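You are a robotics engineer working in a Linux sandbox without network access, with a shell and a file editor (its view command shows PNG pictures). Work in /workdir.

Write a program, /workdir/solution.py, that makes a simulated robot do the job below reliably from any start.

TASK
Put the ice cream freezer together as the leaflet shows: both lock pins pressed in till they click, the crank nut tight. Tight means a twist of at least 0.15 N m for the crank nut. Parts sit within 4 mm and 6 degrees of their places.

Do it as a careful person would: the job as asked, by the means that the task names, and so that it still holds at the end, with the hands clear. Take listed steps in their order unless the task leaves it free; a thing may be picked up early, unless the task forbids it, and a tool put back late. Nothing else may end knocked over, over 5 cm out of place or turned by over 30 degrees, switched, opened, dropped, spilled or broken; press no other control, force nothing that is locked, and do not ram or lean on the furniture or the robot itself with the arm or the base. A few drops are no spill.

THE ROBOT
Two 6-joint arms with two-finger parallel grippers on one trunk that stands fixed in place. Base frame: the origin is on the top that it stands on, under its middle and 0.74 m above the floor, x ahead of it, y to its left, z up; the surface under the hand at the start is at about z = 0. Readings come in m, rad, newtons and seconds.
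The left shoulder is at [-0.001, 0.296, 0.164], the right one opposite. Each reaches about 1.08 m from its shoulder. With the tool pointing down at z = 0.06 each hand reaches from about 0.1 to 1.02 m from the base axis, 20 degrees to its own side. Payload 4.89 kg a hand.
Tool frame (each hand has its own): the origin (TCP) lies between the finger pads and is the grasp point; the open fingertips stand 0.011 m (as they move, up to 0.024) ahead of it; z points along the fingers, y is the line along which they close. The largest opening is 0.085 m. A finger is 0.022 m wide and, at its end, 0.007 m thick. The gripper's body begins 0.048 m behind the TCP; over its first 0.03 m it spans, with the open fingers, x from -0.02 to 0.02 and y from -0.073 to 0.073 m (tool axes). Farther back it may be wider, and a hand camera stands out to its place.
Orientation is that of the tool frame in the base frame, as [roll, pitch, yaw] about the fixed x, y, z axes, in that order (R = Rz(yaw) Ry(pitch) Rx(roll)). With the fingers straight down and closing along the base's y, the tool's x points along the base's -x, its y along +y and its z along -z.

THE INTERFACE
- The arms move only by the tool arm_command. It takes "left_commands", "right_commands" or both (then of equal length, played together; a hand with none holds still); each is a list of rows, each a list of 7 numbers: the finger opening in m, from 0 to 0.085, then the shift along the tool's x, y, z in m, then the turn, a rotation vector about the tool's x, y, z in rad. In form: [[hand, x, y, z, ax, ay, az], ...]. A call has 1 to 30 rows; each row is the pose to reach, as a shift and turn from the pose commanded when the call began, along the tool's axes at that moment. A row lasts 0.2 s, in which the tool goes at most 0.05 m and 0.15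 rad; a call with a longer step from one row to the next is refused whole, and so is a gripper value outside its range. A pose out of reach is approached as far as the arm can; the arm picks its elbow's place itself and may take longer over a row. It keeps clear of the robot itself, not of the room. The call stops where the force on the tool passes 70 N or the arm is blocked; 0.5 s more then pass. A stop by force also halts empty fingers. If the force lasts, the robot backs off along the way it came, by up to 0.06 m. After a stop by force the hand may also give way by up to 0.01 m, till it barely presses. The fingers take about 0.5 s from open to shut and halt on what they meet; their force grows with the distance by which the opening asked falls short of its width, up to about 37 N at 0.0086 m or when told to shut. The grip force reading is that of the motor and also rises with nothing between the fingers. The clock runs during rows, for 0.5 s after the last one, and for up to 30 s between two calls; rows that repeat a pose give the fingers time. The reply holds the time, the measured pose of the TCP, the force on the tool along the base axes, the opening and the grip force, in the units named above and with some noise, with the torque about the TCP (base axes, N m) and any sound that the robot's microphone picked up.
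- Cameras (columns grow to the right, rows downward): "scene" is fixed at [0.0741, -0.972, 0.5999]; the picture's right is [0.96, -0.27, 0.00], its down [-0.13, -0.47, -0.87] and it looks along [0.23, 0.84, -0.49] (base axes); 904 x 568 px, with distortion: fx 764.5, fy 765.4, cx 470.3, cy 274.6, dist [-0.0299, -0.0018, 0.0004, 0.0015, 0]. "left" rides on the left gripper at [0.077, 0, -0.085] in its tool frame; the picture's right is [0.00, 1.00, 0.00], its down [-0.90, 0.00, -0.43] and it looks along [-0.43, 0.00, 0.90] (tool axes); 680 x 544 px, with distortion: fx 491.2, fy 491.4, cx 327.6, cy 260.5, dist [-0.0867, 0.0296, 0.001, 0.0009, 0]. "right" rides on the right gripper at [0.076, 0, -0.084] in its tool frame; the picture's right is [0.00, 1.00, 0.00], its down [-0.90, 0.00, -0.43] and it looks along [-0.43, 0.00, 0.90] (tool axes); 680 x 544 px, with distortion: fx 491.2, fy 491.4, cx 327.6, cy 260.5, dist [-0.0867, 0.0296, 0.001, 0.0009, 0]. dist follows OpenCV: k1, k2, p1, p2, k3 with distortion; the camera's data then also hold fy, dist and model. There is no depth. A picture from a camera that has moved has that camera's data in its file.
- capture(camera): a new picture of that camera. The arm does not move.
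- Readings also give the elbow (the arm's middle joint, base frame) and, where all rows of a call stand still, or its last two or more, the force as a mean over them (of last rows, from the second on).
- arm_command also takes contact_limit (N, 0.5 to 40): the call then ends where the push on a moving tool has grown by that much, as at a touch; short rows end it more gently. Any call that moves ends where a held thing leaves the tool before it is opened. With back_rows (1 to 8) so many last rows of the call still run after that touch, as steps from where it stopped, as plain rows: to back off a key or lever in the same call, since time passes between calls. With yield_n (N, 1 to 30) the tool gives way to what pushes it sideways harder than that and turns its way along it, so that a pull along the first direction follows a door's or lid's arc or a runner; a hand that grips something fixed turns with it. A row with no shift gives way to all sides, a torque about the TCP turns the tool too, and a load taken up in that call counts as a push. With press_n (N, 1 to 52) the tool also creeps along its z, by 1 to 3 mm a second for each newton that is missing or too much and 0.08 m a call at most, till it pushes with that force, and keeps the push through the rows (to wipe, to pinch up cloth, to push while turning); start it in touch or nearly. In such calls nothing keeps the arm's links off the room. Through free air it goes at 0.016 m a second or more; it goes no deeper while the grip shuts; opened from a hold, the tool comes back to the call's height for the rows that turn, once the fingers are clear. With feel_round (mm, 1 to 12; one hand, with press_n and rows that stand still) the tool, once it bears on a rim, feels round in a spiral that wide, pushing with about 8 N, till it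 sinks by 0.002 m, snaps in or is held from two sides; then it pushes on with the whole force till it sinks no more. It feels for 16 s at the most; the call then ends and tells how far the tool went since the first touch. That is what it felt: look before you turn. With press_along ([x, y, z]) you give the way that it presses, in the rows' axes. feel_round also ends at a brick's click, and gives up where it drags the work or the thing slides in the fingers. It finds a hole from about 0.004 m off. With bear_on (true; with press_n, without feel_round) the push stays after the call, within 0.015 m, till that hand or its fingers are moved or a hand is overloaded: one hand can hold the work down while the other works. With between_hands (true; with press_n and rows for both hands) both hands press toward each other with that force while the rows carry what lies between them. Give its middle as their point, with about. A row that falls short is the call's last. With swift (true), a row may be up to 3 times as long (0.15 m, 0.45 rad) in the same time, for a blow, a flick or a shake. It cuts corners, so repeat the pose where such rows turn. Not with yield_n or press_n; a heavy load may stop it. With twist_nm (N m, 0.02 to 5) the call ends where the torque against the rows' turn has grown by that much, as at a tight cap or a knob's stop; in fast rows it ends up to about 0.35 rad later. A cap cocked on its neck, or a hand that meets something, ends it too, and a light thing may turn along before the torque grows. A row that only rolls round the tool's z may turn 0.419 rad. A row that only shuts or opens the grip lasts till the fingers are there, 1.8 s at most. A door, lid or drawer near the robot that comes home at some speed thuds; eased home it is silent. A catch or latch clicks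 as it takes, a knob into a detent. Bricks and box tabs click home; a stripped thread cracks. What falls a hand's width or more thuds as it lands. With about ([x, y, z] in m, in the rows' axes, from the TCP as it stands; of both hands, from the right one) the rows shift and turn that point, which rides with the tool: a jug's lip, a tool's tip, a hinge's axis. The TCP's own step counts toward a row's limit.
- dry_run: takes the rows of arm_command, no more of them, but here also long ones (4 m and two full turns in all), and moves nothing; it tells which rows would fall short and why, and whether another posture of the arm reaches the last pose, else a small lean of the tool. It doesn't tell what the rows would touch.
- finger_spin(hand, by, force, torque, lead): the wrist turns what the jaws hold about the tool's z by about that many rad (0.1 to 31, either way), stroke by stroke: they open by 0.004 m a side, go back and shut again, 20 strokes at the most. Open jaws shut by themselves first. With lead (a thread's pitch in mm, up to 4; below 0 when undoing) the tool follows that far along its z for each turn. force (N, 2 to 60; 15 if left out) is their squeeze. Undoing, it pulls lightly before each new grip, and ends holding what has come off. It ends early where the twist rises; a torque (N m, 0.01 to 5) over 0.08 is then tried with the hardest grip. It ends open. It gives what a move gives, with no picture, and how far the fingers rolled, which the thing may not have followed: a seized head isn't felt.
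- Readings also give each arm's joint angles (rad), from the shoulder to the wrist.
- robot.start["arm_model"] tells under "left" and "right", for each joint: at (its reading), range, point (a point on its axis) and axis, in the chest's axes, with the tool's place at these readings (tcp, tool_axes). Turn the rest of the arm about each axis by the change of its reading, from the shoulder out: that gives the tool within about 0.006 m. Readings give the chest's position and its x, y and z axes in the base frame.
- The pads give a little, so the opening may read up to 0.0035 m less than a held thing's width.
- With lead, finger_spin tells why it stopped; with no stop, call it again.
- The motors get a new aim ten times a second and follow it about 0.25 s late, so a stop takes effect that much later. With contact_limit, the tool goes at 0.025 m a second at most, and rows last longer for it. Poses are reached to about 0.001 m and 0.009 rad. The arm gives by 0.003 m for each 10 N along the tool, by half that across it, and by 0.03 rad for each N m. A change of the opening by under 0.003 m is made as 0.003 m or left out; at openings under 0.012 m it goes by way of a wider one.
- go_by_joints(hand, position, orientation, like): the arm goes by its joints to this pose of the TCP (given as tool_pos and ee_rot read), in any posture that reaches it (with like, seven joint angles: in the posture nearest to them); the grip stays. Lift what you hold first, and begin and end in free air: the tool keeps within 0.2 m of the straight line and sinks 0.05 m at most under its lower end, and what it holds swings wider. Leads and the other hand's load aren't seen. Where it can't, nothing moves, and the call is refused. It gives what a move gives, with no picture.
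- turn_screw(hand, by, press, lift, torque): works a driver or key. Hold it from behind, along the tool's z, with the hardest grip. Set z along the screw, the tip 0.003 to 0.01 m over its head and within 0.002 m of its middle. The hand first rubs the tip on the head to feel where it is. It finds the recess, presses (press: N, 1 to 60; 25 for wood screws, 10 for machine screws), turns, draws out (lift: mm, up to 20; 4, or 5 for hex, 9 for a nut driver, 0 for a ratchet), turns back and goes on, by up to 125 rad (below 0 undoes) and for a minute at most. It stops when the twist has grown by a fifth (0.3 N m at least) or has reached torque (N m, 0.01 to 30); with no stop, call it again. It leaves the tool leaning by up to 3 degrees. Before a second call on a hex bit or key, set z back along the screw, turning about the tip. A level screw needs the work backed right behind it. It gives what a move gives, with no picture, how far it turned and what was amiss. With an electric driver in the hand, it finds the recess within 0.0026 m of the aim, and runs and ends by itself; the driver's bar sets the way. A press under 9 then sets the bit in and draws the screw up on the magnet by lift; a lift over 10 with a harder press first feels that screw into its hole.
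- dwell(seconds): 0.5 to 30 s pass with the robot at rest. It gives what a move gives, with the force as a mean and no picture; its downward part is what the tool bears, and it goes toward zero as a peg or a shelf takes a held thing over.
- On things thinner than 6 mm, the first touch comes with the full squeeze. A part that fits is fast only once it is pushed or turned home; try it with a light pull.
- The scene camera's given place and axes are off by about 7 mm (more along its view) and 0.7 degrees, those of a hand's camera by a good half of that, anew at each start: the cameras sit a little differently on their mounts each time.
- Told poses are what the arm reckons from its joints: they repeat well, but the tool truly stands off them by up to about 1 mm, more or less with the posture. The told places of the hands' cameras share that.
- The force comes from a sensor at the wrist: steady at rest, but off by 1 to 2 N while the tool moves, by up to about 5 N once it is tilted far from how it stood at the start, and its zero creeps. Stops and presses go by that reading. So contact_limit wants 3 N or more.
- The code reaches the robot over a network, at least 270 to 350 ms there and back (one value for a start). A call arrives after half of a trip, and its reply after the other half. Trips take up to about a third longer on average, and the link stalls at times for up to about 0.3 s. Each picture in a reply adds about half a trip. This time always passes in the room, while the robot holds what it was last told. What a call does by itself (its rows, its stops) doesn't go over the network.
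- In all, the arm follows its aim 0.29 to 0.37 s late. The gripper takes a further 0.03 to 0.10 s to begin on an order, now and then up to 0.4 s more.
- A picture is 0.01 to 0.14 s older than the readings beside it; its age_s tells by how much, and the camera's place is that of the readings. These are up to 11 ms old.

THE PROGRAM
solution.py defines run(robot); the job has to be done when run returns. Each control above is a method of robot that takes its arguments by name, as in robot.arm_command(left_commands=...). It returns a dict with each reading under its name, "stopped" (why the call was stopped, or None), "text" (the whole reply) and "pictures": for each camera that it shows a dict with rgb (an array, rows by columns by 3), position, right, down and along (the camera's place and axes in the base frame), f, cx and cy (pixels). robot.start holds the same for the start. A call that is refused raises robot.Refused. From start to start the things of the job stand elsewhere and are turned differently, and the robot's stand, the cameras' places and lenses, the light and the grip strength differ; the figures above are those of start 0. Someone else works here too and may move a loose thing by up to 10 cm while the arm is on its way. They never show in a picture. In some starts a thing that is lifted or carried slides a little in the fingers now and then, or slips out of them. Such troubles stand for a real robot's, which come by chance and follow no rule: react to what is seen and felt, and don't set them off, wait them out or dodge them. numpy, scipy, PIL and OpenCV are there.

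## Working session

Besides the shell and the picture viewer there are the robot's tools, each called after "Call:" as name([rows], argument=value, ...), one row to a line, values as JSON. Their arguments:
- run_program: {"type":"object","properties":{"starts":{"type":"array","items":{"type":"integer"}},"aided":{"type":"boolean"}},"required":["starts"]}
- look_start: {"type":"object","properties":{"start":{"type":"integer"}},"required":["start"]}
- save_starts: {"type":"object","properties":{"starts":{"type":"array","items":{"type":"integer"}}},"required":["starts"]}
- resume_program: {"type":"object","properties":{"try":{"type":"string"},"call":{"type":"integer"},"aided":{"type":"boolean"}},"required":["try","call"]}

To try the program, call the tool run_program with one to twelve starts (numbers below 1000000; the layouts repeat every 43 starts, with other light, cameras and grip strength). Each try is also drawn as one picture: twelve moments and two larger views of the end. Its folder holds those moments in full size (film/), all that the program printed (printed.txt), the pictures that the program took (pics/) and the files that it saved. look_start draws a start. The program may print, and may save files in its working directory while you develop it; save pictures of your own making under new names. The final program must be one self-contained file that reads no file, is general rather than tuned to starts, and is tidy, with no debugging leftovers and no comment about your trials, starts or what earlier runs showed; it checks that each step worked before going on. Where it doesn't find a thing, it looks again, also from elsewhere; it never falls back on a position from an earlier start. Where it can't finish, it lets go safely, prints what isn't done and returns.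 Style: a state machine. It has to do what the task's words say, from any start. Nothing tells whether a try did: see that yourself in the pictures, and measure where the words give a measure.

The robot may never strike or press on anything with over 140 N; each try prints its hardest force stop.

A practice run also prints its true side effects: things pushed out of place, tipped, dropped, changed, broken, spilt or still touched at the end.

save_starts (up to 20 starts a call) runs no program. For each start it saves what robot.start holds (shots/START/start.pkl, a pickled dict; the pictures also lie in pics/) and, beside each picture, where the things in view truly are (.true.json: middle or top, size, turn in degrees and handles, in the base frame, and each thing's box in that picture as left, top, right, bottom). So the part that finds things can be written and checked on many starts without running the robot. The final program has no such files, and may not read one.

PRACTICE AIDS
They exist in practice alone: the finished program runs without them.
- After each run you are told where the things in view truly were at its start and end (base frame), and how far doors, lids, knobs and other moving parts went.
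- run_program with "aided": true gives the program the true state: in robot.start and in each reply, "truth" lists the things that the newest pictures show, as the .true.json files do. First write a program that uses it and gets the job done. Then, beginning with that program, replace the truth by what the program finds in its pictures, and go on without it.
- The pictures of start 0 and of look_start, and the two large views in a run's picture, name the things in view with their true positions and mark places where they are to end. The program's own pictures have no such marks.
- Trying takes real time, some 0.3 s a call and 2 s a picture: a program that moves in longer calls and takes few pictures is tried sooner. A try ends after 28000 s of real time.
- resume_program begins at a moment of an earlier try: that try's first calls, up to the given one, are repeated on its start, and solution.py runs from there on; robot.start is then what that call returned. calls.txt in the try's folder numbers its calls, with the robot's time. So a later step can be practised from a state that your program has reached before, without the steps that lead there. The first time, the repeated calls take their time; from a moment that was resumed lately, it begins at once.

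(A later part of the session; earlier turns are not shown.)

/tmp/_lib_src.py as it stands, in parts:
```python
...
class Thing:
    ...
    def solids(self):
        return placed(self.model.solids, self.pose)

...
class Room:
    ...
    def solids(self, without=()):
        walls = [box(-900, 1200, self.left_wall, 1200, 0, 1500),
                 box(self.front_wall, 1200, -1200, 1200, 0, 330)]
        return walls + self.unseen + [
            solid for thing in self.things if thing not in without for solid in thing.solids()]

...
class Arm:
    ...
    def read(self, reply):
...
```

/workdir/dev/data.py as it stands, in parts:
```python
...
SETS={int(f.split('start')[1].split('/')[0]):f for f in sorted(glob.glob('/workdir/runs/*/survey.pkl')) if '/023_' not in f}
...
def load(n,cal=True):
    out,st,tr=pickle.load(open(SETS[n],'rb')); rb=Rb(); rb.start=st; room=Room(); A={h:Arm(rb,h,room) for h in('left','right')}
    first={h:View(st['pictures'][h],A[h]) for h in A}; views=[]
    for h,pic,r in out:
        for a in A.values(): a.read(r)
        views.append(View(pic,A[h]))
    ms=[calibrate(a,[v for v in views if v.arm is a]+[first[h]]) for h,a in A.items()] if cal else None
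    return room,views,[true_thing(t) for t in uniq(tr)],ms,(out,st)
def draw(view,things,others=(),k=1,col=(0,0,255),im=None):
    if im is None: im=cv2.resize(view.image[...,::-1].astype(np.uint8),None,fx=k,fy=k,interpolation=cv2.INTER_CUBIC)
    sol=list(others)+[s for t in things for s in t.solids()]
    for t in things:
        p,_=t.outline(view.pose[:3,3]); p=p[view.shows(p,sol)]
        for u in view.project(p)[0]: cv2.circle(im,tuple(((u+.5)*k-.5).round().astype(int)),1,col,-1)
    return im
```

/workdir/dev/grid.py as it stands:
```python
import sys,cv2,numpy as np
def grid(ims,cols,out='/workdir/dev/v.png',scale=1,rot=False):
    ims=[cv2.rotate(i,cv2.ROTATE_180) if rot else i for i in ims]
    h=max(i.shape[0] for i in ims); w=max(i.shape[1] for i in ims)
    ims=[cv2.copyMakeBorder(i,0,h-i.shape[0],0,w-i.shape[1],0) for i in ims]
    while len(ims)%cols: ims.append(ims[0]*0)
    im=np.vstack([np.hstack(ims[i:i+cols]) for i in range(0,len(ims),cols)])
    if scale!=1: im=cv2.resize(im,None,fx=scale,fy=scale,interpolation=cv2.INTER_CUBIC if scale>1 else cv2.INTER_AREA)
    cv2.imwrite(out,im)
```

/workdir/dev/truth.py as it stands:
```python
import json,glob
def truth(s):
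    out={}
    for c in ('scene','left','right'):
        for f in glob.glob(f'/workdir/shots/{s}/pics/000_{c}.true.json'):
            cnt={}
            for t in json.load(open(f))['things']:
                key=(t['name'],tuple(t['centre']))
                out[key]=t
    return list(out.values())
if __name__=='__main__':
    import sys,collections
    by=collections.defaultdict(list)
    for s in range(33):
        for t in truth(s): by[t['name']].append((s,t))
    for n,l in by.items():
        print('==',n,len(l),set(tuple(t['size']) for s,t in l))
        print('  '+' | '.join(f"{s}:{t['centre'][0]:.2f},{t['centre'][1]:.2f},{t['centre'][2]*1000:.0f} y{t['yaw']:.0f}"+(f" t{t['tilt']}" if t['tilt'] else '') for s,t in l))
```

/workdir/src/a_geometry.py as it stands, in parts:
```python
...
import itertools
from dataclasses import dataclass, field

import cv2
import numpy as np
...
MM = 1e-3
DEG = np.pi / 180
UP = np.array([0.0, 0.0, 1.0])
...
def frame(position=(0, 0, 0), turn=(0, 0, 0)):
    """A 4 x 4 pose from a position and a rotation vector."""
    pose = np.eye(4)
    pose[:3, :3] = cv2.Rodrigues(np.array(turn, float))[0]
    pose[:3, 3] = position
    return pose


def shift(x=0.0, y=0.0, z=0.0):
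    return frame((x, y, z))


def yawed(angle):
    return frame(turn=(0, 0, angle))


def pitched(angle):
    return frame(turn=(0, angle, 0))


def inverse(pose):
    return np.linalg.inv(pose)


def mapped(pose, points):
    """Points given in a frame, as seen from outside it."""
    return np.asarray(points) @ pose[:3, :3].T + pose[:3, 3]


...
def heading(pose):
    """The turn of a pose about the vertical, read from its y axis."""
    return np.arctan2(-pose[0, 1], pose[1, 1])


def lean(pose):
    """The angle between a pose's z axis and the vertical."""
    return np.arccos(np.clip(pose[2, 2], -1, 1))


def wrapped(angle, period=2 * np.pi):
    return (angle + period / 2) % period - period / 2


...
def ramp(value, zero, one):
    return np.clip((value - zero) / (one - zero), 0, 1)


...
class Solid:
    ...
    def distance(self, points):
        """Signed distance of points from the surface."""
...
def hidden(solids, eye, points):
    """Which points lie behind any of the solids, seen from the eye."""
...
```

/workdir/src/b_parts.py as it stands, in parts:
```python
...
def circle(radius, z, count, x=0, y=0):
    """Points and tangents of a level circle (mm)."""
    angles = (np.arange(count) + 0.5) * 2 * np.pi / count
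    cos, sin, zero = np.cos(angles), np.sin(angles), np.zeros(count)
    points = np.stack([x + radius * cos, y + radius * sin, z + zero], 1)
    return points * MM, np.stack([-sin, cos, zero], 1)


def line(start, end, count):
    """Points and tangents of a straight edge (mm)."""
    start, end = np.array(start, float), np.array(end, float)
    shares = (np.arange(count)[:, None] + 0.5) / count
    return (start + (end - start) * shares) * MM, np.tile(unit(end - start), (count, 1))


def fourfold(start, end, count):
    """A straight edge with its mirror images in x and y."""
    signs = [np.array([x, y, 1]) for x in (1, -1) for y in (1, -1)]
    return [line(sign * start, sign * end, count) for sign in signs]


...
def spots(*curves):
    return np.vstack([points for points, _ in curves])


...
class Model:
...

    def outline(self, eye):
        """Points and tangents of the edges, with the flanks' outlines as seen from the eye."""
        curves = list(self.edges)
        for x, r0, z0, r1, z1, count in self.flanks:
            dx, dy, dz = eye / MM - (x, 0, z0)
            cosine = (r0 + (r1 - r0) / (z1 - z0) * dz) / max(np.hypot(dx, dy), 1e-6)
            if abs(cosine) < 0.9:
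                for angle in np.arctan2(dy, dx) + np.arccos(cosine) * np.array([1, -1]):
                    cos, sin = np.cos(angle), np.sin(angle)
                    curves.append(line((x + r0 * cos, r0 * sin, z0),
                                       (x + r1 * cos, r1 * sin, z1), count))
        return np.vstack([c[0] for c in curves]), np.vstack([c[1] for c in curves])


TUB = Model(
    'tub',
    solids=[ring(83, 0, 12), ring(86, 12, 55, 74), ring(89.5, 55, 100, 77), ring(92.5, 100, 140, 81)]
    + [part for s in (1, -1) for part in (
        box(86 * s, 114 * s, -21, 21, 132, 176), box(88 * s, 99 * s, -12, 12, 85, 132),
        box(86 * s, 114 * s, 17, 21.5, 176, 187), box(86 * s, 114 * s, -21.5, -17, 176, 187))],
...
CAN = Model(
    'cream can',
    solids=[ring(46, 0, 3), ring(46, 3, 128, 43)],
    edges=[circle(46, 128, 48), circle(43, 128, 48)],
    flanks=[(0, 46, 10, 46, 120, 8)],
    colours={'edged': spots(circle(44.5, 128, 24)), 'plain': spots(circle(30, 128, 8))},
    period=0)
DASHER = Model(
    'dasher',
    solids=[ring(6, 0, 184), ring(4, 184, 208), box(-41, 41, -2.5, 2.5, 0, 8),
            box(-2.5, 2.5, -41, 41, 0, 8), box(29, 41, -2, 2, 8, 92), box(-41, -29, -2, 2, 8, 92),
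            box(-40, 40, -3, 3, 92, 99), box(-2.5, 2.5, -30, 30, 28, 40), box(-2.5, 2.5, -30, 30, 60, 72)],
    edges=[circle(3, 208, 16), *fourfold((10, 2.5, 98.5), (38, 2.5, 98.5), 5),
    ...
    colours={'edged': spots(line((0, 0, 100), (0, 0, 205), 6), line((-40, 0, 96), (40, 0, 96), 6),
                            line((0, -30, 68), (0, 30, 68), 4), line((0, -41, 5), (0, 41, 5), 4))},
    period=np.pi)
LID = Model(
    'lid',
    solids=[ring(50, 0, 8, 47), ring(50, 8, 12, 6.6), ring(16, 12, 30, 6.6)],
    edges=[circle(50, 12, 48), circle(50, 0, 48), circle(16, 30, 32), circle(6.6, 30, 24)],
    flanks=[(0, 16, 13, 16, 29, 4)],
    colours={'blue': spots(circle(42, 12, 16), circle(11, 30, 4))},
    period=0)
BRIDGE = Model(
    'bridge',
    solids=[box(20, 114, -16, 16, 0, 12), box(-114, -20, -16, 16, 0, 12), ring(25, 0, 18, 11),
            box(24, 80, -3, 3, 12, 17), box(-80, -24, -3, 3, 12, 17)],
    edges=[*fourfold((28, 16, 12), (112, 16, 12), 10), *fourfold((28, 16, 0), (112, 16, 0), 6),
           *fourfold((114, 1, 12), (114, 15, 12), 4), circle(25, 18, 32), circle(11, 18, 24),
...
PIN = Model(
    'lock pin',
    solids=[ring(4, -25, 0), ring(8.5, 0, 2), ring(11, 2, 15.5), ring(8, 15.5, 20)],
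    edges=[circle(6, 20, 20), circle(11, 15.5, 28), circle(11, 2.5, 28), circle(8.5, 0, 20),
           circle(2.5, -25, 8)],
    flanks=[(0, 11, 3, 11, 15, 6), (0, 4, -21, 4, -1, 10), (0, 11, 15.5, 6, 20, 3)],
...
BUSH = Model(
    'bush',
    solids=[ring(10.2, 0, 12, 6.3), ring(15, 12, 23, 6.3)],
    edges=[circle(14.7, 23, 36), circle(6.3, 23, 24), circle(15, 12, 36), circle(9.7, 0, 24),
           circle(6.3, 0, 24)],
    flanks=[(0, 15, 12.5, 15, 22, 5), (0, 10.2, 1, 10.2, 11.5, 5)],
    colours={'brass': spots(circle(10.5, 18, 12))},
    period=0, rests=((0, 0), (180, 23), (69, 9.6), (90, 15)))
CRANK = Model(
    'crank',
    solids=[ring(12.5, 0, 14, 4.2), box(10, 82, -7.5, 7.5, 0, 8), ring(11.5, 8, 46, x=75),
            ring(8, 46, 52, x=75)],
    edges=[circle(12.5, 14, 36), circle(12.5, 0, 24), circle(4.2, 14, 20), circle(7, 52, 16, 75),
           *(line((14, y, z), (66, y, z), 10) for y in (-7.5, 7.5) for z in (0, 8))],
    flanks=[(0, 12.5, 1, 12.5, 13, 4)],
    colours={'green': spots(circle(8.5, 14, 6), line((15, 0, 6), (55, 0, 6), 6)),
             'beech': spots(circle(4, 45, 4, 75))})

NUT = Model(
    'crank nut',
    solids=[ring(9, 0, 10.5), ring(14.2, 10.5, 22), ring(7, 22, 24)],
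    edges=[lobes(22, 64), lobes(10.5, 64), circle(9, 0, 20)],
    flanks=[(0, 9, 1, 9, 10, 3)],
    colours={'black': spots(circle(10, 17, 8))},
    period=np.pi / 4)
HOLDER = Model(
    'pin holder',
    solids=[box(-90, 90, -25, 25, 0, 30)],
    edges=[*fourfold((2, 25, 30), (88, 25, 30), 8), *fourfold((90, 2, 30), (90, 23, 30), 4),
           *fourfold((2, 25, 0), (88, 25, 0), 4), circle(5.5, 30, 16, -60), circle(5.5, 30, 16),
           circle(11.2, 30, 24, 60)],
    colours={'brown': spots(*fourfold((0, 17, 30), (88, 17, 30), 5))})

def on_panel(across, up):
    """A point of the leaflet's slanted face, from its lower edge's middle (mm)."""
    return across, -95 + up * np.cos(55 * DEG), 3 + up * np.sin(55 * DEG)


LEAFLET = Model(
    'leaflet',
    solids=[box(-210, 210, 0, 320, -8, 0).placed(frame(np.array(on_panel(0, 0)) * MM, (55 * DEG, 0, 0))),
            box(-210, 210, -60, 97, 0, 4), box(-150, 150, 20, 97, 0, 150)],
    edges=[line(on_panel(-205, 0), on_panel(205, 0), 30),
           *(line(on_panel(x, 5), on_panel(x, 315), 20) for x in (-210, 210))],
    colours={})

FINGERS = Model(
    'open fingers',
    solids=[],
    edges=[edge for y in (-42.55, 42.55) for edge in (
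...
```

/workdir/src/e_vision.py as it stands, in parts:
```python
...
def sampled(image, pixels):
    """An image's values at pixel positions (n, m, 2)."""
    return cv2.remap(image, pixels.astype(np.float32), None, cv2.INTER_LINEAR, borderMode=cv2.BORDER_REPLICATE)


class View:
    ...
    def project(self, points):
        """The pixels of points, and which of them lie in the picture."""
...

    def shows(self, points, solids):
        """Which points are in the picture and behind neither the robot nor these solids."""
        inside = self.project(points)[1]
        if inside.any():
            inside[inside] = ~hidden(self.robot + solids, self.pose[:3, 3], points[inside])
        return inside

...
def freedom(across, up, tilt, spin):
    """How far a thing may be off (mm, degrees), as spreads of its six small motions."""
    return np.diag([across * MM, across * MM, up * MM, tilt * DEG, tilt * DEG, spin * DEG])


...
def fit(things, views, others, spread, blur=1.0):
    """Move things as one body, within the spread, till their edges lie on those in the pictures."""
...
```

```bash
cd /workdir && cat > src/f_search.py <<'EOF'


# -------------------------------------------------------------- finding things

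CELL = 0.004
TABLE_X, TABLE_Y = np.arange(-0.08, 0.92, CELL), np.arange(-0.72, 0.84, CELL)


def colour_maps(image):
    """How much each pixel shows each colour, judged against the table, which fills most of a picture."""
    logs = np.log(cv2.GaussianBlur(image, (0, 0), 1) + 8)
    red, green, blue = np.moveaxis(logs - np.median(logs[::4, ::4], (0, 1)), 2, 0)
    warm, cold, light = red - green, blue - green, (red + green + blue) / 3
    slope = np.hypot(*np.gradient(light))
    ruddy = ramp(warm, 0.08, 0.18) * ramp(warm, 0.6, 0.45)
    return {'green': ramp(warm, -0.12, -0.3) * ramp(cold, 0.35, 0.15),
            'blue': ramp(cold, 0.25, 0.45) * ramp(warm, -0.05, -0.2),
            'red': ramp(warm, 0.45, 0.75),
            'brass': ramp(cold, -0.28, -0.5) * ramp(warm, 0.7, 0.5),
            'wood': ruddy * ramp(cold, -0.1, -0.2),
            'brown': ruddy * ramp(cold, -0.32, -0.2),
            'dark': ramp(light, -0.3, -0.9) * ramp(np.abs(warm), 0.3, 0.15),
            'edged': ramp(cv2.GaussianBlur(slope, (0, 0), 1.5), 0.015, 0.06),
            'table': ramp(np.abs(warm), 0.25, 0.15) * ramp(cold, 0.42, 0.3) * ramp(light, -0.9, -0.6)}


class Mosaic:
    """What some views show, laid out over the table, except for what is already accounted for."""

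    def __init__(self, views):
        self.views = views
        self.colours = [colour_maps(view.image) for view in views]
        self.sights = [view.sights(4) for view in views]
        self.covered = [hidden(view.robot, view.pose[:3, 3], sights.reshape(-1, 3))
                        for view, sights in zip(views, self.sights)]

    def cover(self, solids):
        for view, sights, covered in zip(self.views, self.sights, self.covered):
            covered |= hidden(solids, view.pose[:3, 3], sights.reshape(-1, 3))

    def layer(self, colour, height):
        """How much of a colour the views show at a height over each cell; NaN where none looks."""
        cells = np.stack(np.broadcast_arrays(TABLE_X[:, None], TABLE_Y, height), -1)
        total = weight = 0
        for view, colours, sights, covered in zip(self.views, self.colours, self.sights, self.covered):
            pixels, inside = view.project(cells)
            free = 1 - cv2.dilate(covered.reshape(sights.shape[:2]).astype(np.float32), None)
            seen = inside * sampled(free, pixels / 4)
            total, weight = total + seen * sampled(colours[colour], pixels), weight + seen
        return np.where(weight > 0.3, total / np.maximum(weight, 0.3), np.nan).astype(np.float32)

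    def candidates(self, model):
        """The places and headings where the colours best suit a model, with their scores."""
        rest = model.resting(*model.rests[0])
        groups, layers = [], {}
        for name, points in model.colours.items():
            points, group = mapped(rest, points), []
            for point in points:
                key = name, round(point[2] / CELL)
                if key not in layers:
                    layer = self.layer(name.split()[-1], key[1] * CELL)
                    layer = np.nan_to_num(1 - layer, nan=0.7) if 'not' in name else np.nan_to_num(layer, nan=0.2)
                    layers[key] = np.pad(layer, 60)
                group.append((point, layers[key]))
            groups.append(group)
        headings = np.arange(0, model.period or 0.01, 1.5 * CELL / model.radius)
        scores = np.ones((len(headings), len(TABLE_X), len(TABLE_Y)), np.float32)
        for score, angle in zip(scores, headings):
            turn = yawed(angle)[:2, :3] / CELL
            for group in groups:
                corners = [np.rint(turn @ point).astype(int) + 60 for point, _ in group]
                score *= sum(layer[i:i + len(TABLE_X), j:j + len(TABLE_Y)]
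                             for (i, j), (_, layer) in zip(corners, group)) / len(group)
        best = scores.max(0)
        best[(TABLE_X < -0.02) | (TABLE_X > 0.76)] = best[:, np.abs(TABLE_Y) > 0.68] = 0
        peaks = np.argwhere((best == ndimage.maximum_filter(best, 7)) & (best > max(0.12, best.max() / 2)))
        return [(best[i, j], shift(TABLE_X[i], TABLE_Y[j]) @ yawed(headings[scores[:, i, j].argmax()]) @ rest)
                for i, j in sorted(peaks, key=lambda peak: -best[tuple(peak)])[:5]]

    def table_ends(self):
        """Where the table ends to the left and ahead, beyond which the walls stand."""
        table = self.layer('table', 0)

        def end(strip, places, least):
            seen = np.isfinite(strip).sum(0)
            beyond = (places > least) & (np.nansum(strip, 0) <= 0.5 * seen)
            return places[beyond.argmax()] if beyond.any() else places[-1]
        return (end(table[(TABLE_X > 0.15) & (TABLE_X < 0.7)], TABLE_Y, 0.55),
                end(table[:, np.abs(TABLE_Y) < 0.5].T, TABLE_X, 0.7))


def recognise(thing, views, others, across):
    """Try every way in which a thing may lie about where it is thought to be, and keep the best."""
    model = thing.model
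    middle = next(iter(model.colours.values())).mean(0)
    place = mapped(thing.pose, middle) * (1, 1, 0)
    floors = {0}
    for solid in others:
        top = solid.pose[2, 3] + solid.half[2]
        if solid.pose[2, 2] > 0.99 and top < 0.035 and model.radius < 0.03 \
                and solid.distance(place[None] + UP * solid.pose[2, 3])[0] < 0.008:
            floors.add(round(top / (2 * MM)) * 2 * MM)
    tries = []
    for (tilt, height), floor in itertools.product(model.rests, floors):
        lying = tilt % 180 != 0
        spin = min(6 * MM / model.radius / DEG, 20) if model.period or lying else 0.01
        for turn in range(0, 360 if lying else 1, 30):
            pose = yawed(heading(thing.pose) + turn * DEG) @ model.resting(tilt, height)
            trial = Thing(model, frame(place - mapped(pose, middle) * (1, 1, 0) + UP * floor) @ pose)
            tries.append((fit([trial], views, others, freedom(across, 1, 0.01, spin), 1.2), trial))
    match, best = max(tries, key=lambda entry: entry[0].merit)
    thing.pose = best.pose
    return match


def search(mosaic, model, others):
    """The thing of this model that the mosaic's views show, if there is one."""
    found = []
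    for score, pose in mosaic.candidates(model):
        thing = Thing(model, pose)
        match = recognise(thing, mosaic.views, others, 4)
        found.append((score, match, thing))
    return found
EOF
python - <<'EOF'
s=open('/workdir/src/e_vision.py').read()
s=s.replace('''    def shows(self''','''    def sights(self, step):
        """For a grid of pixels, the points where their rays meet the table or end far off."""
        grid = np.stack(np.meshgrid(*(np.arange(0.0, size, step) for size in self.size)), -1)
        plane = cv2.undistortPoints(grid.reshape(-1, 1, 2), self.lens, self.distortion).reshape(grid.shape)
        rays = np.dstack([plane, np.ones(grid.shape[:2])]) @ self.pose[:3, :3].T
        return self.pose[:3, 3] + rays * self.pose[2, 3] / np.maximum(-rays[..., 2:], 0.1)

    def shows(self''')
open('/workdir/src/e_vision.py','w').write(s)
s=open('/workdir/src/b_parts.py').read()
s=s.replace('''    def outline(self, eye):''','''    @cached_property
    def radius(self):
        return np.linalg.norm(spots(*self.edges)[:, :2], axis=1).max()

    @staticmethod
    def resting(tilt, height):
        return shift(z=height * MM) @ pitched(tilt * DEG)

    def outline(self, eye):''')
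s=s.replace("colours={'edged': spots(circle(44.5, 128, 24)), 'plain': spots(circle(30, 128, 8))}","colours={'edged': spots(circle(44.5, 128, 24)), 'not edged': spots(circle(28, 128, 8), circle(62, 128, 8))}")
s=s.replace("line((0, -30, 68), (0, 30, 68), 4), line((0, -41, 5), (0, 41, 5), 4))},","line((0, -30, 68), (0, 30, 68), 4), line((0, -41, 5), (0, 41, 5), 4)),\n             'not edged': spots(circle(30, 190, 8), circle(68, 50, 8))},")
s=s.replace("colours={'blue': spots(circle(42, 12, 16), circle(11, 30, 4))}","colours={'blue': spots(circle(42, 12, 16), circle(11, 30, 4)), 'not blue': spots(circle(62, 12, 12))}")
s=s.replace("colours={'green': spots(circle(8.5, 14, 6), line((15, 0, 6), (55, 0, 6), 6)),\n             'beech': spots(circle(4, 45, 4, 75))})","colours={'green': spots(circle(9, 12, 6), line((15, 0, 6), (55, 0, 6), 6)),\n             'not green': spots(circle(4, 45, 4, 75), circle(4, 8, 2, -22))})")
s=s.replace("colours={'black': spots(circle(10, 17, 8))}","colours={'dark': spots(circle(8, 17, 8)), 'not dark': spots(circle(26, 17, 12))}")
s=s.replace("colours={'brass': spots(circle(10.5, 18, 12))}","colours={'brass': spots(circle(10, 15, 12))}")
s=s.replace('''           *(line(on_panel(x, 5), on_panel(x, 315), 20) for x in (-210, 210))],
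    colours={})''','''           *(line(on_panel(x, 5), on_panel(x, 315), 20) for x in (-210, 210))],
    colours={'edged': MM * np.array([on_panel(*place) for place in (
                 (-25, 45), (127, 45), (-152, 45), (-52, 120), (50, 120), (152, 120), (-53, 215), (52, 215),
                 *((across, 4) for across in range(-180, 181, 60)))]),
             'not edged': MM * np.array([on_panel(*place) for place in (
                 (-80, 45), (25, 45), (70, 25), (185, 25), (-15, 150), (15, 150), (-10, 215), (95, 215))])})''')
open('/workdir/src/b_parts.py','w').write(s)
s=open('/workdir/src/a_geometry.py').read()
s=s.replace("from dataclasses import dataclass, field\n","from dataclasses import dataclass, field\nfrom functools import cached_property\n")
open('/workdir/src/a_geometry.py','w').write(s)
EOF
cat > dev/t_search.py <<'EOF'
import sys; sys.path.insert(0,'/workdir/dev')
from data import *
ORDER=([LEAFLET], [TUB], [CAN], [LID], [DASHER], [HOLDER, BRIDGE, BUSH], [CRANK], [PIN], [PIN], [NUT])
for n in ([int(a) for a in sys.argv[1:]] or sorted(SETS)):
    room,views,tt,ms,_=load(n); t0=time.time(); M=Mosaic(views); known=[]; line=[]
    for ms in ORDER:
        new=[]
        for m in ms:
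            F=search(M,m,[s for t in known for s in t.solids()]); T=[t for t in tt if t.model is m]
            def err(th): return min([np.linalg.norm(th.position-t.position)/MM+(lean(inverse(t.pose)@th.pose)>.3)*100+(m.period>1 and abs(wrapped(heading(t.pose)-heading(th.pose),m.period))>.1)*1000 for t in T]+[9999])
            F.sort(key=lambda f:-(f[0]+2*f[1].share))
            bad=[f for f in F if err(f[2])>6]
            if F: known.append(F[0][2]); new+=F[0][2].solids(); line.append(f'{m.name[-4:]} {F[0][0]:.2f}/{F[0][1].share:.2f}'+(f' ERR{err(F[0][2]):.0f}' if err(F[0][2])>4 else '')+(f' ({bad[0][0]:.2f}/{bad[0][1].share:.2f})' if bad and bad[0] is not F[0] else ''))
            else: line.append(m.name+' NONE')
        M.cover(new)
    print(n,f'{time.time()-t0:.0f}s',np.round(M.table_ends(),2),' | '.join(line),flush=True)
EOF
python dev/t_search.py
```

```text
0 8s [0.58 0.81] flet 0.72/0.73 (0.64/0.34) | tub 0.90/0.69 |  can 0.75/0.81 (0.51/0.35) | lid 1.00/0.84 (0.53/0.15) | sher 0.78/0.66 (0.88/0.36) | lder 1.00/0.89 | idge 0.91/0.76 (0.82/0.39) | bush 0.97/0.80 | rank 1.00/0.86 (0.88/0.40) |  pin 0.98/0.66 |  pin 1.00/0.65 |  nut 0.97/0.80 (0.68/0.29)
1 8s [0.73 0.81] flet 0.86/0.68 (0.79/0.60) | tub 0.86/0.69 |  can 0.76/0.81 (0.52/0.24) | lid 1.00/0.85 | sher 0.83/0.68 (0.71/0.21) | lder 1.00/0.53 ERR1000 | idge 1.00/0.75 (0.81/0.27) | bush 1.00/0.46 ERR656 | rank 1.00/0.82 (0.87/0.40) |  pin 0.99/0.64 |  pin 1.00/0.63 |  nut 1.00/0.78 (0.69/0.29)
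2 10s [0.74 0.76] flet 0.84/0.57 (0.67/0.60) | tub 0.92/0.58 |  can 0.56/0.83 (0.53/0.25) | lid 1.00/0.76 | sher 0.88/0.44 ERR1008 | lder 1.00/0.81 (1.00/0.51) | idge 1.00/0.72 (0.71/0.24) | bush 1.00/0.65 (1.00/0.51) | rank 1.00/0.87 (0.91/0.39) |  pin 0.98/0.68 |  pin 0.95/0.58 |  nut 0.99/0.75 (0.69/0.30)
4 9s [0.68 0.81] flet 0.69/0.80 (0.61/0.27) | tub 0.47/0.70 (0.25/0.21) |  can 0.70/0.76 (0.54/0.27) | lid 1.00/0.79 | sher 0.88/0.41 ERR1014 | lder 1.00/0.85 (1.00/0.53) | idge 1.00/0.79 (0.90/0.37) | bush 1.00/0.53 ERR754 | rank 0.92/0.87 (0.84/0.34) |  pin 1.00/0.73 |  pin 0.98/0.72 |  nut 0.97/0.82 (0.75/0.32)
6 9s [0.75 0.81] flet 0.81/0.70 (0.67/0.71) | tub 0.67/0.64 |  can 0.73/0.74 (0.49/0.24) | lid 1.00/0.80 | sher 0.80/0.65 (0.71/0.27) | lder 0.93/0.56 ERR1001 | idge 1.00/0.89 (0.55/0.22) | bush 1.00/0.60 ERR442 | rank 0.95/0.85 (0.79/0.33) |  pin 0.97/0.71 |  pin 1.00/0.64 |  nut 1.00/0.83 (0.71/0.41)
9 7s [0.55 0.81] flet 0.82/0.63 (0.66/0.67) | tub 0.87/0.68 |  can 0.79/0.75 (0.51/0.32) | lid 1.00/0.78 (0.58/0.18) | sher 0.73/0.64 (0.92/0.35) | lder 1.00/0.89 (0.62/0.28) | idge 1.00/0.87 (0.73/0.24) | bush 0.93/0.78 | rank 1.00/0.80 (0.90/0.41) |  pin 0.99/0.69 |  pin 0.99/0.66 |  nut 0.99/0.61 ERR5 (0.65/0.36)
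14 9s [0.68 0.71] flet 0.83/0.58 ERR6 | tub 0.90/0.66 |  can 0.65/0.85 (0.82/0.39) | lid 1.00/0.86 | sher 0.81/0.71 (0.81/0.30) | lder 1.00/0.50 ERR1002 | idge 1.00/0.82 | bush 1.00/0.48 ERR461 | rank 0.97/0.75 (0.87/0.31) |  pin 0.97/0.65 |  pin 1.00/0.58 |  nut 1.00/0.72 (0.69/0.30)
17 10s [0.73 0.81] flet 0.84/0.59 (0.65/0.59) | tub 0.95/0.66 |  can 0.71/0.69 (0.57/0.30) | lid 1.00/0.76 | sher 0.77/0.64 (0.67/0.28) | lder 1.00/0.51 ERR9999 | idge 1.00/0.70 (0.90/0.32) | bush 1.00/0.48 ERR576 | rank 1.00/0.86 (0.87/0.44) |  pin 0.99/0.72 |  pin 0.97/0.52 |  nut 0.95/0.74 (0.68/0.36)
19 9s [0.55 0.81] flet 0.93/0.70 (0.78/0.58) | tub 0.94/0.70 |  can 0.74/0.82 (0.55/0.39) | lid 0.91/0.71 (0.59/0.22) | sher 0.68/0.72 (0.70/0.37) | lder 1.00/0.92 | idge 1.00/0.85 (0.70/0.23) | bush 0.96/0.63 ERR113 | rank 0.98/0.77 (0.87/0.35) |  pin 1.00/0.69 |  pin 0.99/0.67 |  nut 0.99/0.83 (0.66/0.34)
20 10s [0.68 0.81] flet 0.72/0.64 (0.64/0.35) | tub 0.94/0.69 |  can 0.62/0.81 (0.54/0.23) | lid 1.00/0.84 | sher 0.79/0.69 (0.76/0.29) | lder 1.00/0.82 (0.63/0.27) | idge 0.91/0.79 (0.74/0.34) | bush 1.00/0.48 ERR523 | rank 1.00/0.79 (0.89/0.35) |  pin 0.96/0.66 |  pin 0.99/0.60 |  nut 0.99/0.82 (0.68/0.31)
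23 9s [0.68 0.81] flet 0.76/0.64 (0.66/0.31) | tub 0.85/0.58 |  can 0.73/0.67 (0.40/0.31) | lid 1.00/0.80 | sher 0.71/0.63 (0.66/0.34) | lder 1.00/0.55 ERR1001 | idge 1.00/0.82 (0.89/0.37) | bush 1.00/0.47 ERR622 | rank 1.00/0.85 (0.91/0.40) |  pin 1.00/0.73 |  pin 1.00/0.66 |  nut 0.94/0.76 (0.75/0.40)
24 9s [0.58 0.81] flet 0.84/0.61 (0.72/0.47) | tub 0.82/0.65 |  can 0.74/0.74 (0.54/0.36) | lid 1.00/0.78 (0.53/0.21) | sher 0.79/0.67 (0.81/0.42) | lder 1.00/0.56 ERR1001 | idge 0.90/0.73 (0.79/0.37) | bush 0.93/0.81 | rank 0.98/0.83 (0.82/0.31) |  pin 1.00/0.68 |  pin 0.60/0.75 |  nut 1.00/0.78 (0.70/0.37)
```

```bash
cd /workdir && python - <<'EOF'
s=open('/workdir/src/b_parts.py').read()
s=s.replace('''*fourfold((2, 25, 0), (88, 25, 0), 4), circle(5.5, 30, 16, -60), circle(5.5, 30, 16),
           circle(11.2, 30, 24, 60)],
    colours={'brown': spots(*fourfold((0, 17, 30), (88, 17, 30), 5))})''','''*fourfold((2, 25, 0), (88, 25, 0), 4), circle(5.5, 30, 16)],
    colours={'brown': spots(*fourfold((0, 19, 30), (95, 19, 30), 5))},
    period=np.pi)''')
s=s.replace("colours={'brass': spots(circle(10, 15, 12))}","colours={'brass': spots(circle(10, 15, 12)), 'not brass': spots(circle(28, 15, 12))}")
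open('/workdir/src/b_parts.py','w').write(s)
s=open('/workdir/src/f_search.py').read()
a=s.index("        best = scores.max(0)"); b=s.index("def recognise")
s=s[:a]+'''        scores = ndimage.gaussian_filter(scores * self.on_table, (0.5, 0.6, 0.6), mode='wrap')
        window = (2 * int(len(headings) / (model.period or 1) / 2) + 1, 7, 7)
        peaks = np.argwhere((scores == ndimage.maximum_filter(scores, window, mode='wrap'))
                            & (scores > max(0.12, 0.6 * scores.max())))
        return [(scores[k, i, j], shift(TABLE_X[i], TABLE_Y[j]) @ yawed(headings[k]) @ rest)
                for k, i, j in sorted(peaks, key=lambda peak: -scores[tuple(peak)])[:8]]

    def table_ends(self):
        """Where the table is seen to end: to the right, to the left and ahead."""
        table = self.layer('table', 0)

        def end(strip, places, least):
            beyond = (places > least) & (np.nansum(strip, 0) <= 0.5 * np.isfinite(strip).sum(0))
            return places[beyond].min(initial=places.max())
        across = table[(TABLE_X > 0.15) & (TABLE_X < 0.7)]
        return (-end(across, -TABLE_Y, 0.5), end(across, TABLE_Y, 0.55),
                end(table[:, np.abs(TABLE_Y) < 0.5].T, TABLE_X, 0.7))


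'''+s[b:]
s=s.replace("def __init__(self, views):\n        self.views = views\n","def __init__(self, views, on_table):\n        self.views, self.on_table = views, on_table\n")
open('/workdir/src/f_search.py','w').write(s)
s=open('/workdir/dev/t_search.py').read()
s=s.replace("M=Mosaic(views);","M=Mosaic(views,1); r,l,f=M.table_ends(); M.on_table=((TABLE_X>-.03)&(TABLE_X<f))[:,None]&(TABLE_Y>r)&(TABLE_Y<l);")
open('/workdir/dev/t_search.py','w').write(s)
EOF
python dev/t_search.py
```

```text
0 11s [-0.69  0.58  0.81] flet 0.67/0.73 (0.54/0.33) | tub 0.81/0.69 |  can 0.69/0.81 (0.42/0.34) | lid 1.00/0.84 | sher 0.71/0.66 (0.69/0.35) | lder 0.94/0.85 | idge 0.87/0.76 | bush 0.93/0.80 | rank 0.96/0.86 (0.83/0.40) |  pin 0.88/0.65 |  pin 0.84/0.66 |  nut 0.94/0.80 (0.64/0.28)
1 9s [-0.57  0.73  0.81] flet 0.78/0.68 (0.53/0.33) | tub 0.79/0.69 |  can 0.67/0.81 (0.42/0.39) | lid 1.00/0.85 | sher 0.76/0.69 (0.67/0.54) | lder 0.95/0.78 | idge 0.97/0.75 | bush 0.86/0.64 ERR107 | rank 0.95/0.82 (0.72/0.36) |  pin 0.89/0.64 |  pin 0.89/0.63 |  nut 0.97/0.78 (0.64/0.27)
2 9s [-0.57  0.74  0.76] flet 0.79/0.57 ERR7 | tub 0.84/0.58 |  can 0.51/0.83 (0.43/0.27) | lid 1.00/0.76 | sher 0.83/0.44 ERR1008 | lder 0.93/0.76 | idge 0.97/0.72 | bush 0.97/0.65 | rank 0.97/0.87 (0.86/0.39) |  pin 0.86/0.68 |  pin 0.83/0.58 |  nut 0.96/0.75 (0.64/0.34)
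4 9s [-0.62  0.68  0.81] flet 0.62/0.80 (0.51/0.28) | tub 0.42/0.70 |  can 0.64/0.76 (0.51/0.27) | lid 1.00/0.79 | sher 0.81/0.48 ERR10 | lder 0.93/0.82 | idge 0.97/0.79 | bush 0.74/0.69 | rank 0.84/0.87 (0.76/0.34) |  pin 0.87/0.73 |  pin 0.90/0.72 |  nut 0.92/0.82 (0.58/0.32)
6 9s [-0.52  0.75  0.81] flet 0.76/0.70 (0.58/0.32) | tub 0.60/0.64 |  can 0.65/0.74 (0.44/0.45) | lid 1.00/0.80 | sher 0.73/0.65 (0.64/0.35) | lder 0.87/0.86 | idge 0.96/0.89 | bush 0.64/0.82 | rank 0.86/0.85 (0.74/0.33) |  pin 0.84/0.70 |  pin 0.88/0.64 |  nut 0.96/0.83 (0.61/0.28)
9 8s [-0.69  0.55  0.81] flet 0.72/0.63 (0.55/0.22) | tub 0.80/0.68 |  can 0.70/0.75 (0.43/0.41) | lid 0.99/0.78 | sher 0.69/0.64 (0.63/0.50) | lder 0.94/0.85 | idge 0.96/0.87 | bush 0.86/0.78 | rank 0.94/0.80 (0.84/0.41) |  pin 0.85/0.69 |  pin 0.86/0.66 |  nut 0.94/0.75 (0.59/0.31)
14 8s [-0.62  0.68  0.71] flet 0.74/0.58 ERR6 | tub 0.83/0.66 |  can 0.58/0.85 (0.72/0.39) | lid 1.00/0.86 | sher 0.75/0.71 (0.61/0.33) | lder 0.93/0.76 | idge 0.97/0.81 | bush 0.97/0.72 | rank 0.90/0.75 (0.80/0.37) |  pin 0.86/0.65 |  pin 0.88/0.58 |  nut 0.97/0.72 (0.60/0.45)
17 10s [-0.57  0.73  0.81] flet 0.77/0.59 (0.53/0.47) | tub 0.86/0.66 |  can 0.64/0.69 (0.52/0.30) | lid 1.00/0.76 | sher 0.69/0.64 (0.63/0.54) | lder 0.94/0.77 ERR9999 | idge 0.97/0.70 | bush 0.86/0.73 | rank 0.96/0.86 (0.80/0.44) |  pin 0.86/0.72 |  pin 0.86/0.52 |  nut 0.92/0.74 (0.61/0.36)
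19 10s [-0.69  0.55  0.81] flet 0.85/0.70 (0.53/0.62) | tub 0.88/0.70 |  can 0.67/0.82 (0.50/0.39) | lid 0.89/0.71 (0.56/0.24) | sher 0.61/0.72 (0.61/0.37) | lder 0.94/0.90 | idge 0.97/0.84 | bush 0.87/0.64 ERR113 | rank 0.93/0.77 (0.78/0.35) |  pin 0.87/0.69 |  pin 0.89/0.67 |  nut 0.94/0.83 (0.60/0.34)
20 10s [-0.62  0.68  0.81] flet 0.66/0.64 (0.55/0.35) | tub 0.86/0.69 |  can 0.57/0.81 (0.46/0.25) | lid 1.00/0.84 | sher 0.72/0.69 (0.64/0.53) | lder 0.93/0.77 | idge 0.87/0.79 (0.70/0.34) | bush 0.76/0.67 ERR112 | rank 0.95/0.79 (0.81/0.36) |  pin 0.85/0.66 |  pin 0.89/0.60 |  nut 0.97/0.82 (0.70/0.38)
23 10s [-0.62  0.68  0.81] flet 0.71/0.64 (0.55/0.32) | tub 0.78/0.58 |  can 0.64/0.67 (0.49/0.23) | lid 1.00/0.80 | sher 0.67/0.63 (0.64/0.48) | lder 0.94/0.85 | idge 0.95/0.82 | bush 0.91/0.72 | rank 0.96/0.85 (0.85/0.40) |  pin 0.88/0.73 |  pin 0.90/0.66 |  nut 0.90/0.72 (0.54/0.35)
24 11s [-0.69  0.58  0.81] flet 0.76/0.62 (0.54/0.28) | tub 0.75/0.65 |  can 0.66/0.74 (0.40/0.43) | lid 1.00/0.78 | sher 0.70/0.67 (0.64/0.51) | lder 0.95/0.86 | idge 0.86/0.73 | bush 0.86/0.81 | rank 0.91/0.83 (0.77/0.41) |  pin 0.88/0.68 |  pin 0.50/0.75 |  nut 0.99/0.78
```

```bash
cd /workdir && cat > /tmp/t3.py <<'EOF'
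import sys; sys.path.insert(0,'/workdir/dev')
from data import *
ims=[]
for n,m,k in ((2,DASHER,2),(4,DASHER,2),(1,BUSH,5),(19,BUSH,5),(20,BUSH,5)):
    room,views,tt,ms,(out,st)=load(n); t=[t for t in tt if t.model is m][0]; others=[s for o in tt if o is not t for s in o.solids()]
    f=Thing(m,t.pose.copy()); mt=recognise(f,views,others,4); print(n,mt,(f.position-t.position)/MM,f.pose[:3,2],t.pose[:3,2])
    c=t.position+UP*(.1 if m is DASHER else 0)
    V=[v for v in views if v.shows(c[None],[])[0]][:3]
    for v in V:
        u=(v.project(c[None])[0][0]*k).astype(int)+200
        im=draw(v,[f],others,k); im=cv2.copyMakeBorder(im,200,200,200,200,0)
        ims.append(im[u[1]-150:u[1]+150,u[0]-150:u[0]+150])
grid(ims,6)
EOF
python /tmp/t3.py
```

```text
2 Match(share=np.float64(0.648898994326026), count=127) [0.45 0.93 1.18] [0. 0. 1.] [0. 0. 1.]
4 Match(share=np.float64(0.6985800749738696), count=134) [ 0.11 -0.49 -0.47] [-0. -0.  1.] [0. 0. 1.]
1 Match(share=np.float64(0.6412094793418496), count=353) [-4.87 -4.68 -0.33] [ 0.81 -0.46  0.36] [ 0.38 -0.85  0.36]
19 Match(share=np.float64(0.6309619642396163), count=225) [-9.35  9.26 -0.26] [-0.09 -0.93  0.36] [-0.91 -0.19  0.36]
20 Match(share=np.float64(0.6709313122302993), count=332) [11.26 -1.42 -2.17] [-0.6  -0.72  0.36] [ 0.36 -0.86  0.36]
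```

View /workdir/dev/v.png

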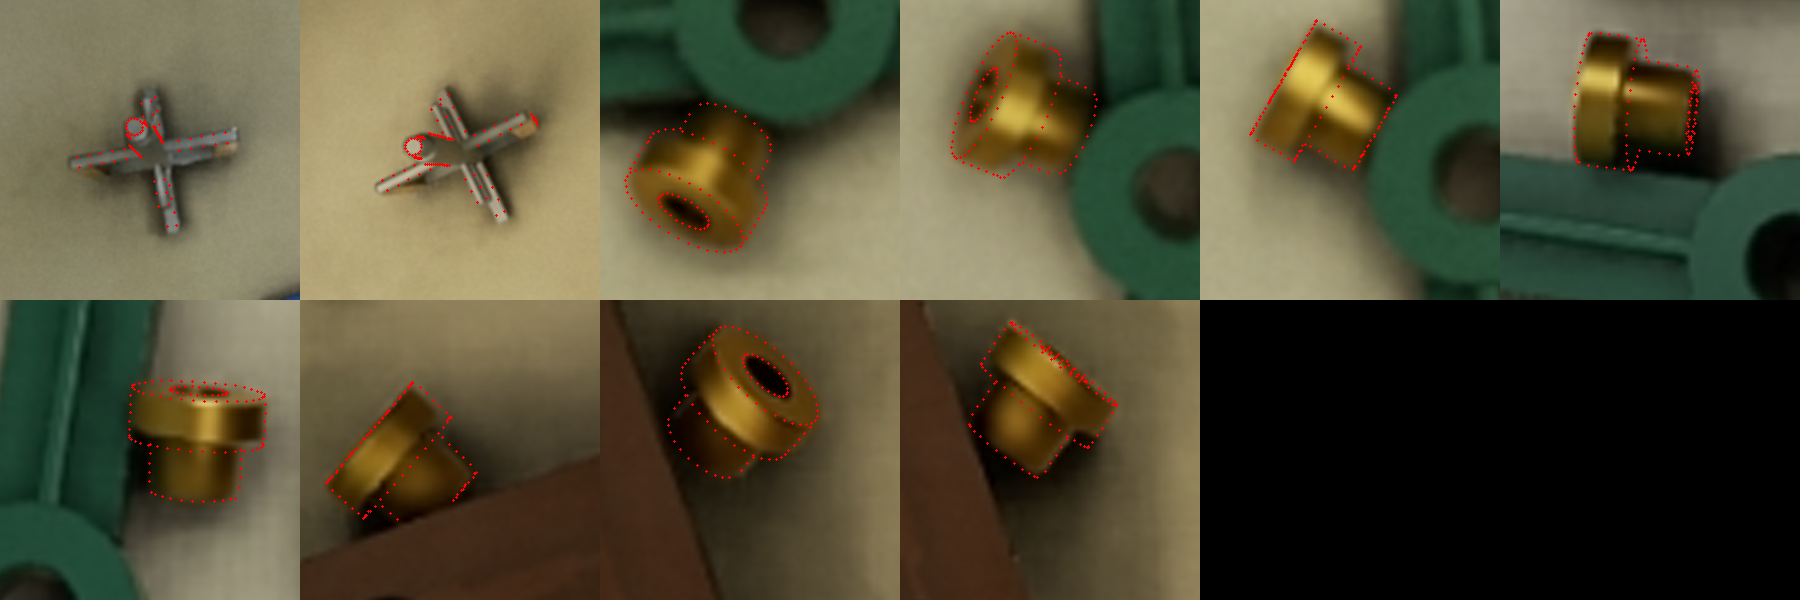

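```bash
cd /workdir && python - <<'EOF'
s=open('/workdir/src/f_search.py').read()
s=s.replace('''        for turn in range(0, 360 if lying else 1, 30):
            pose = yawed(heading(thing.pose) + turn * DEG) @ model.resting(tilt, height)''','''        for turn in np.arange(12) * 30 * DEG if lying else {0, model.period / 2}:
            pose = yawed(heading(thing.pose) + turn) @ model.resting(tilt, height)''')
s=s.replace("recognise(thing, mosaic.views, others, 4)","recognise(thing, mosaic.views, others, 5)")
open('/workdir/src/f_search.py','w').write(s)
EOF
python dev/t_search.py 2 4 14 17 6 23| cut -c1-420
```

```text
2 10s [-0.57  0.74  0.76] flet 0.79/0.57 ERR7 | tub 0.84/0.58 |  can 0.51/0.83 (0.43/0.27) | lid 1.00/0.76 | sher 0.80/0.65 (0.83/0.44) | lder 0.93/0.76 | idge 0.97/0.72 | bush 0.97/0.65 | rank 0.97/0.87 |  pin 0.86/0.68 |  pin 0.83/0.58 |  nut 0.96/0.75 (0.64/0.35)
4 10s [-0.62  0.68  0.81] flet 0.62/0.80 (0.51/0.29) | tub 0.42/0.70 |  can 0.64/0.76 (0.51/0.29) | lid 1.00/0.79 | sher 0.81/0.70 (0.81/0.48) | lder 0.93/0.82 | idge 0.97/0.79 | bush 0.74/0.69 | rank 0.84/0.87 |  pin 0.87/0.74 |  pin 0.90/0.72 |  nut 0.92/0.82 (0.58/0.32)
14 10s [-0.62  0.68  0.71] flet 0.74/0.58 ERR6 | tub 0.83/0.66 |  can 0.58/0.85 (0.72/0.39) | lid 1.00/0.86 | sher 0.75/0.71 (0.61/0.33) | lder 0.93/0.76 | idge 0.97/0.82 | bush 0.97/0.72 | rank 0.90/0.75 |  pin 0.86/0.65 |  pin 0.88/0.58 |  nut 0.97/0.72 (0.60/0.51)
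17 12s [-0.57  0.73  0.81] flet 0.53/0.72 ERR1904 | tub 0.86/0.66 |  can 0.64/0.69 (0.41/0.40) | lid 1.00/0.76 | sher 0.69/0.64 (0.61/0.36) | lder 0.94/0.77 ERR9999 | idge 0.97/0.70 | bush 0.86/0.73 | rank 0.96/0.86 (0.80/0.47) |  pin 0.86/0.72 |  pin 0.86/0.52 |  nut 0.92/0.74 (0.61/0.44)
6 10s [-0.52  0.75  0.81] flet 0.76/0.70 (0.54/0.38) | tub 0.60/0.64 |  can 0.65/0.74 (0.44/0.46) | lid 1.00/0.80 | sher 0.73/0.65 (0.53/0.37) | lder 0.87/0.86 | idge 0.96/0.89 | bush 0.64/0.82 | rank 0.86/0.85 |  pin 0.84/0.71 |  pin 0.88/0.65 |  nut 0.96/0.83 (0.61/0.28)
23 11s [-0.62  0.68  0.81] flet 0.71/0.64 (0.55/0.32) | tub 0.78/0.58 |  can 0.64/0.67 (0.49/0.23) | lid 1.00/0.80 | sher 0.67/0.63 (0.64/0.30) | lder 0.94/0.85 | idge 0.95/0.82 | bush 0.91/0.72 | rank 0.96/0.85 (0.85/0.43) |  pin 0.88/0.73 |  pin 0.90/0.66 |  nut 0.90/0.76 (0.54/0.35)
```

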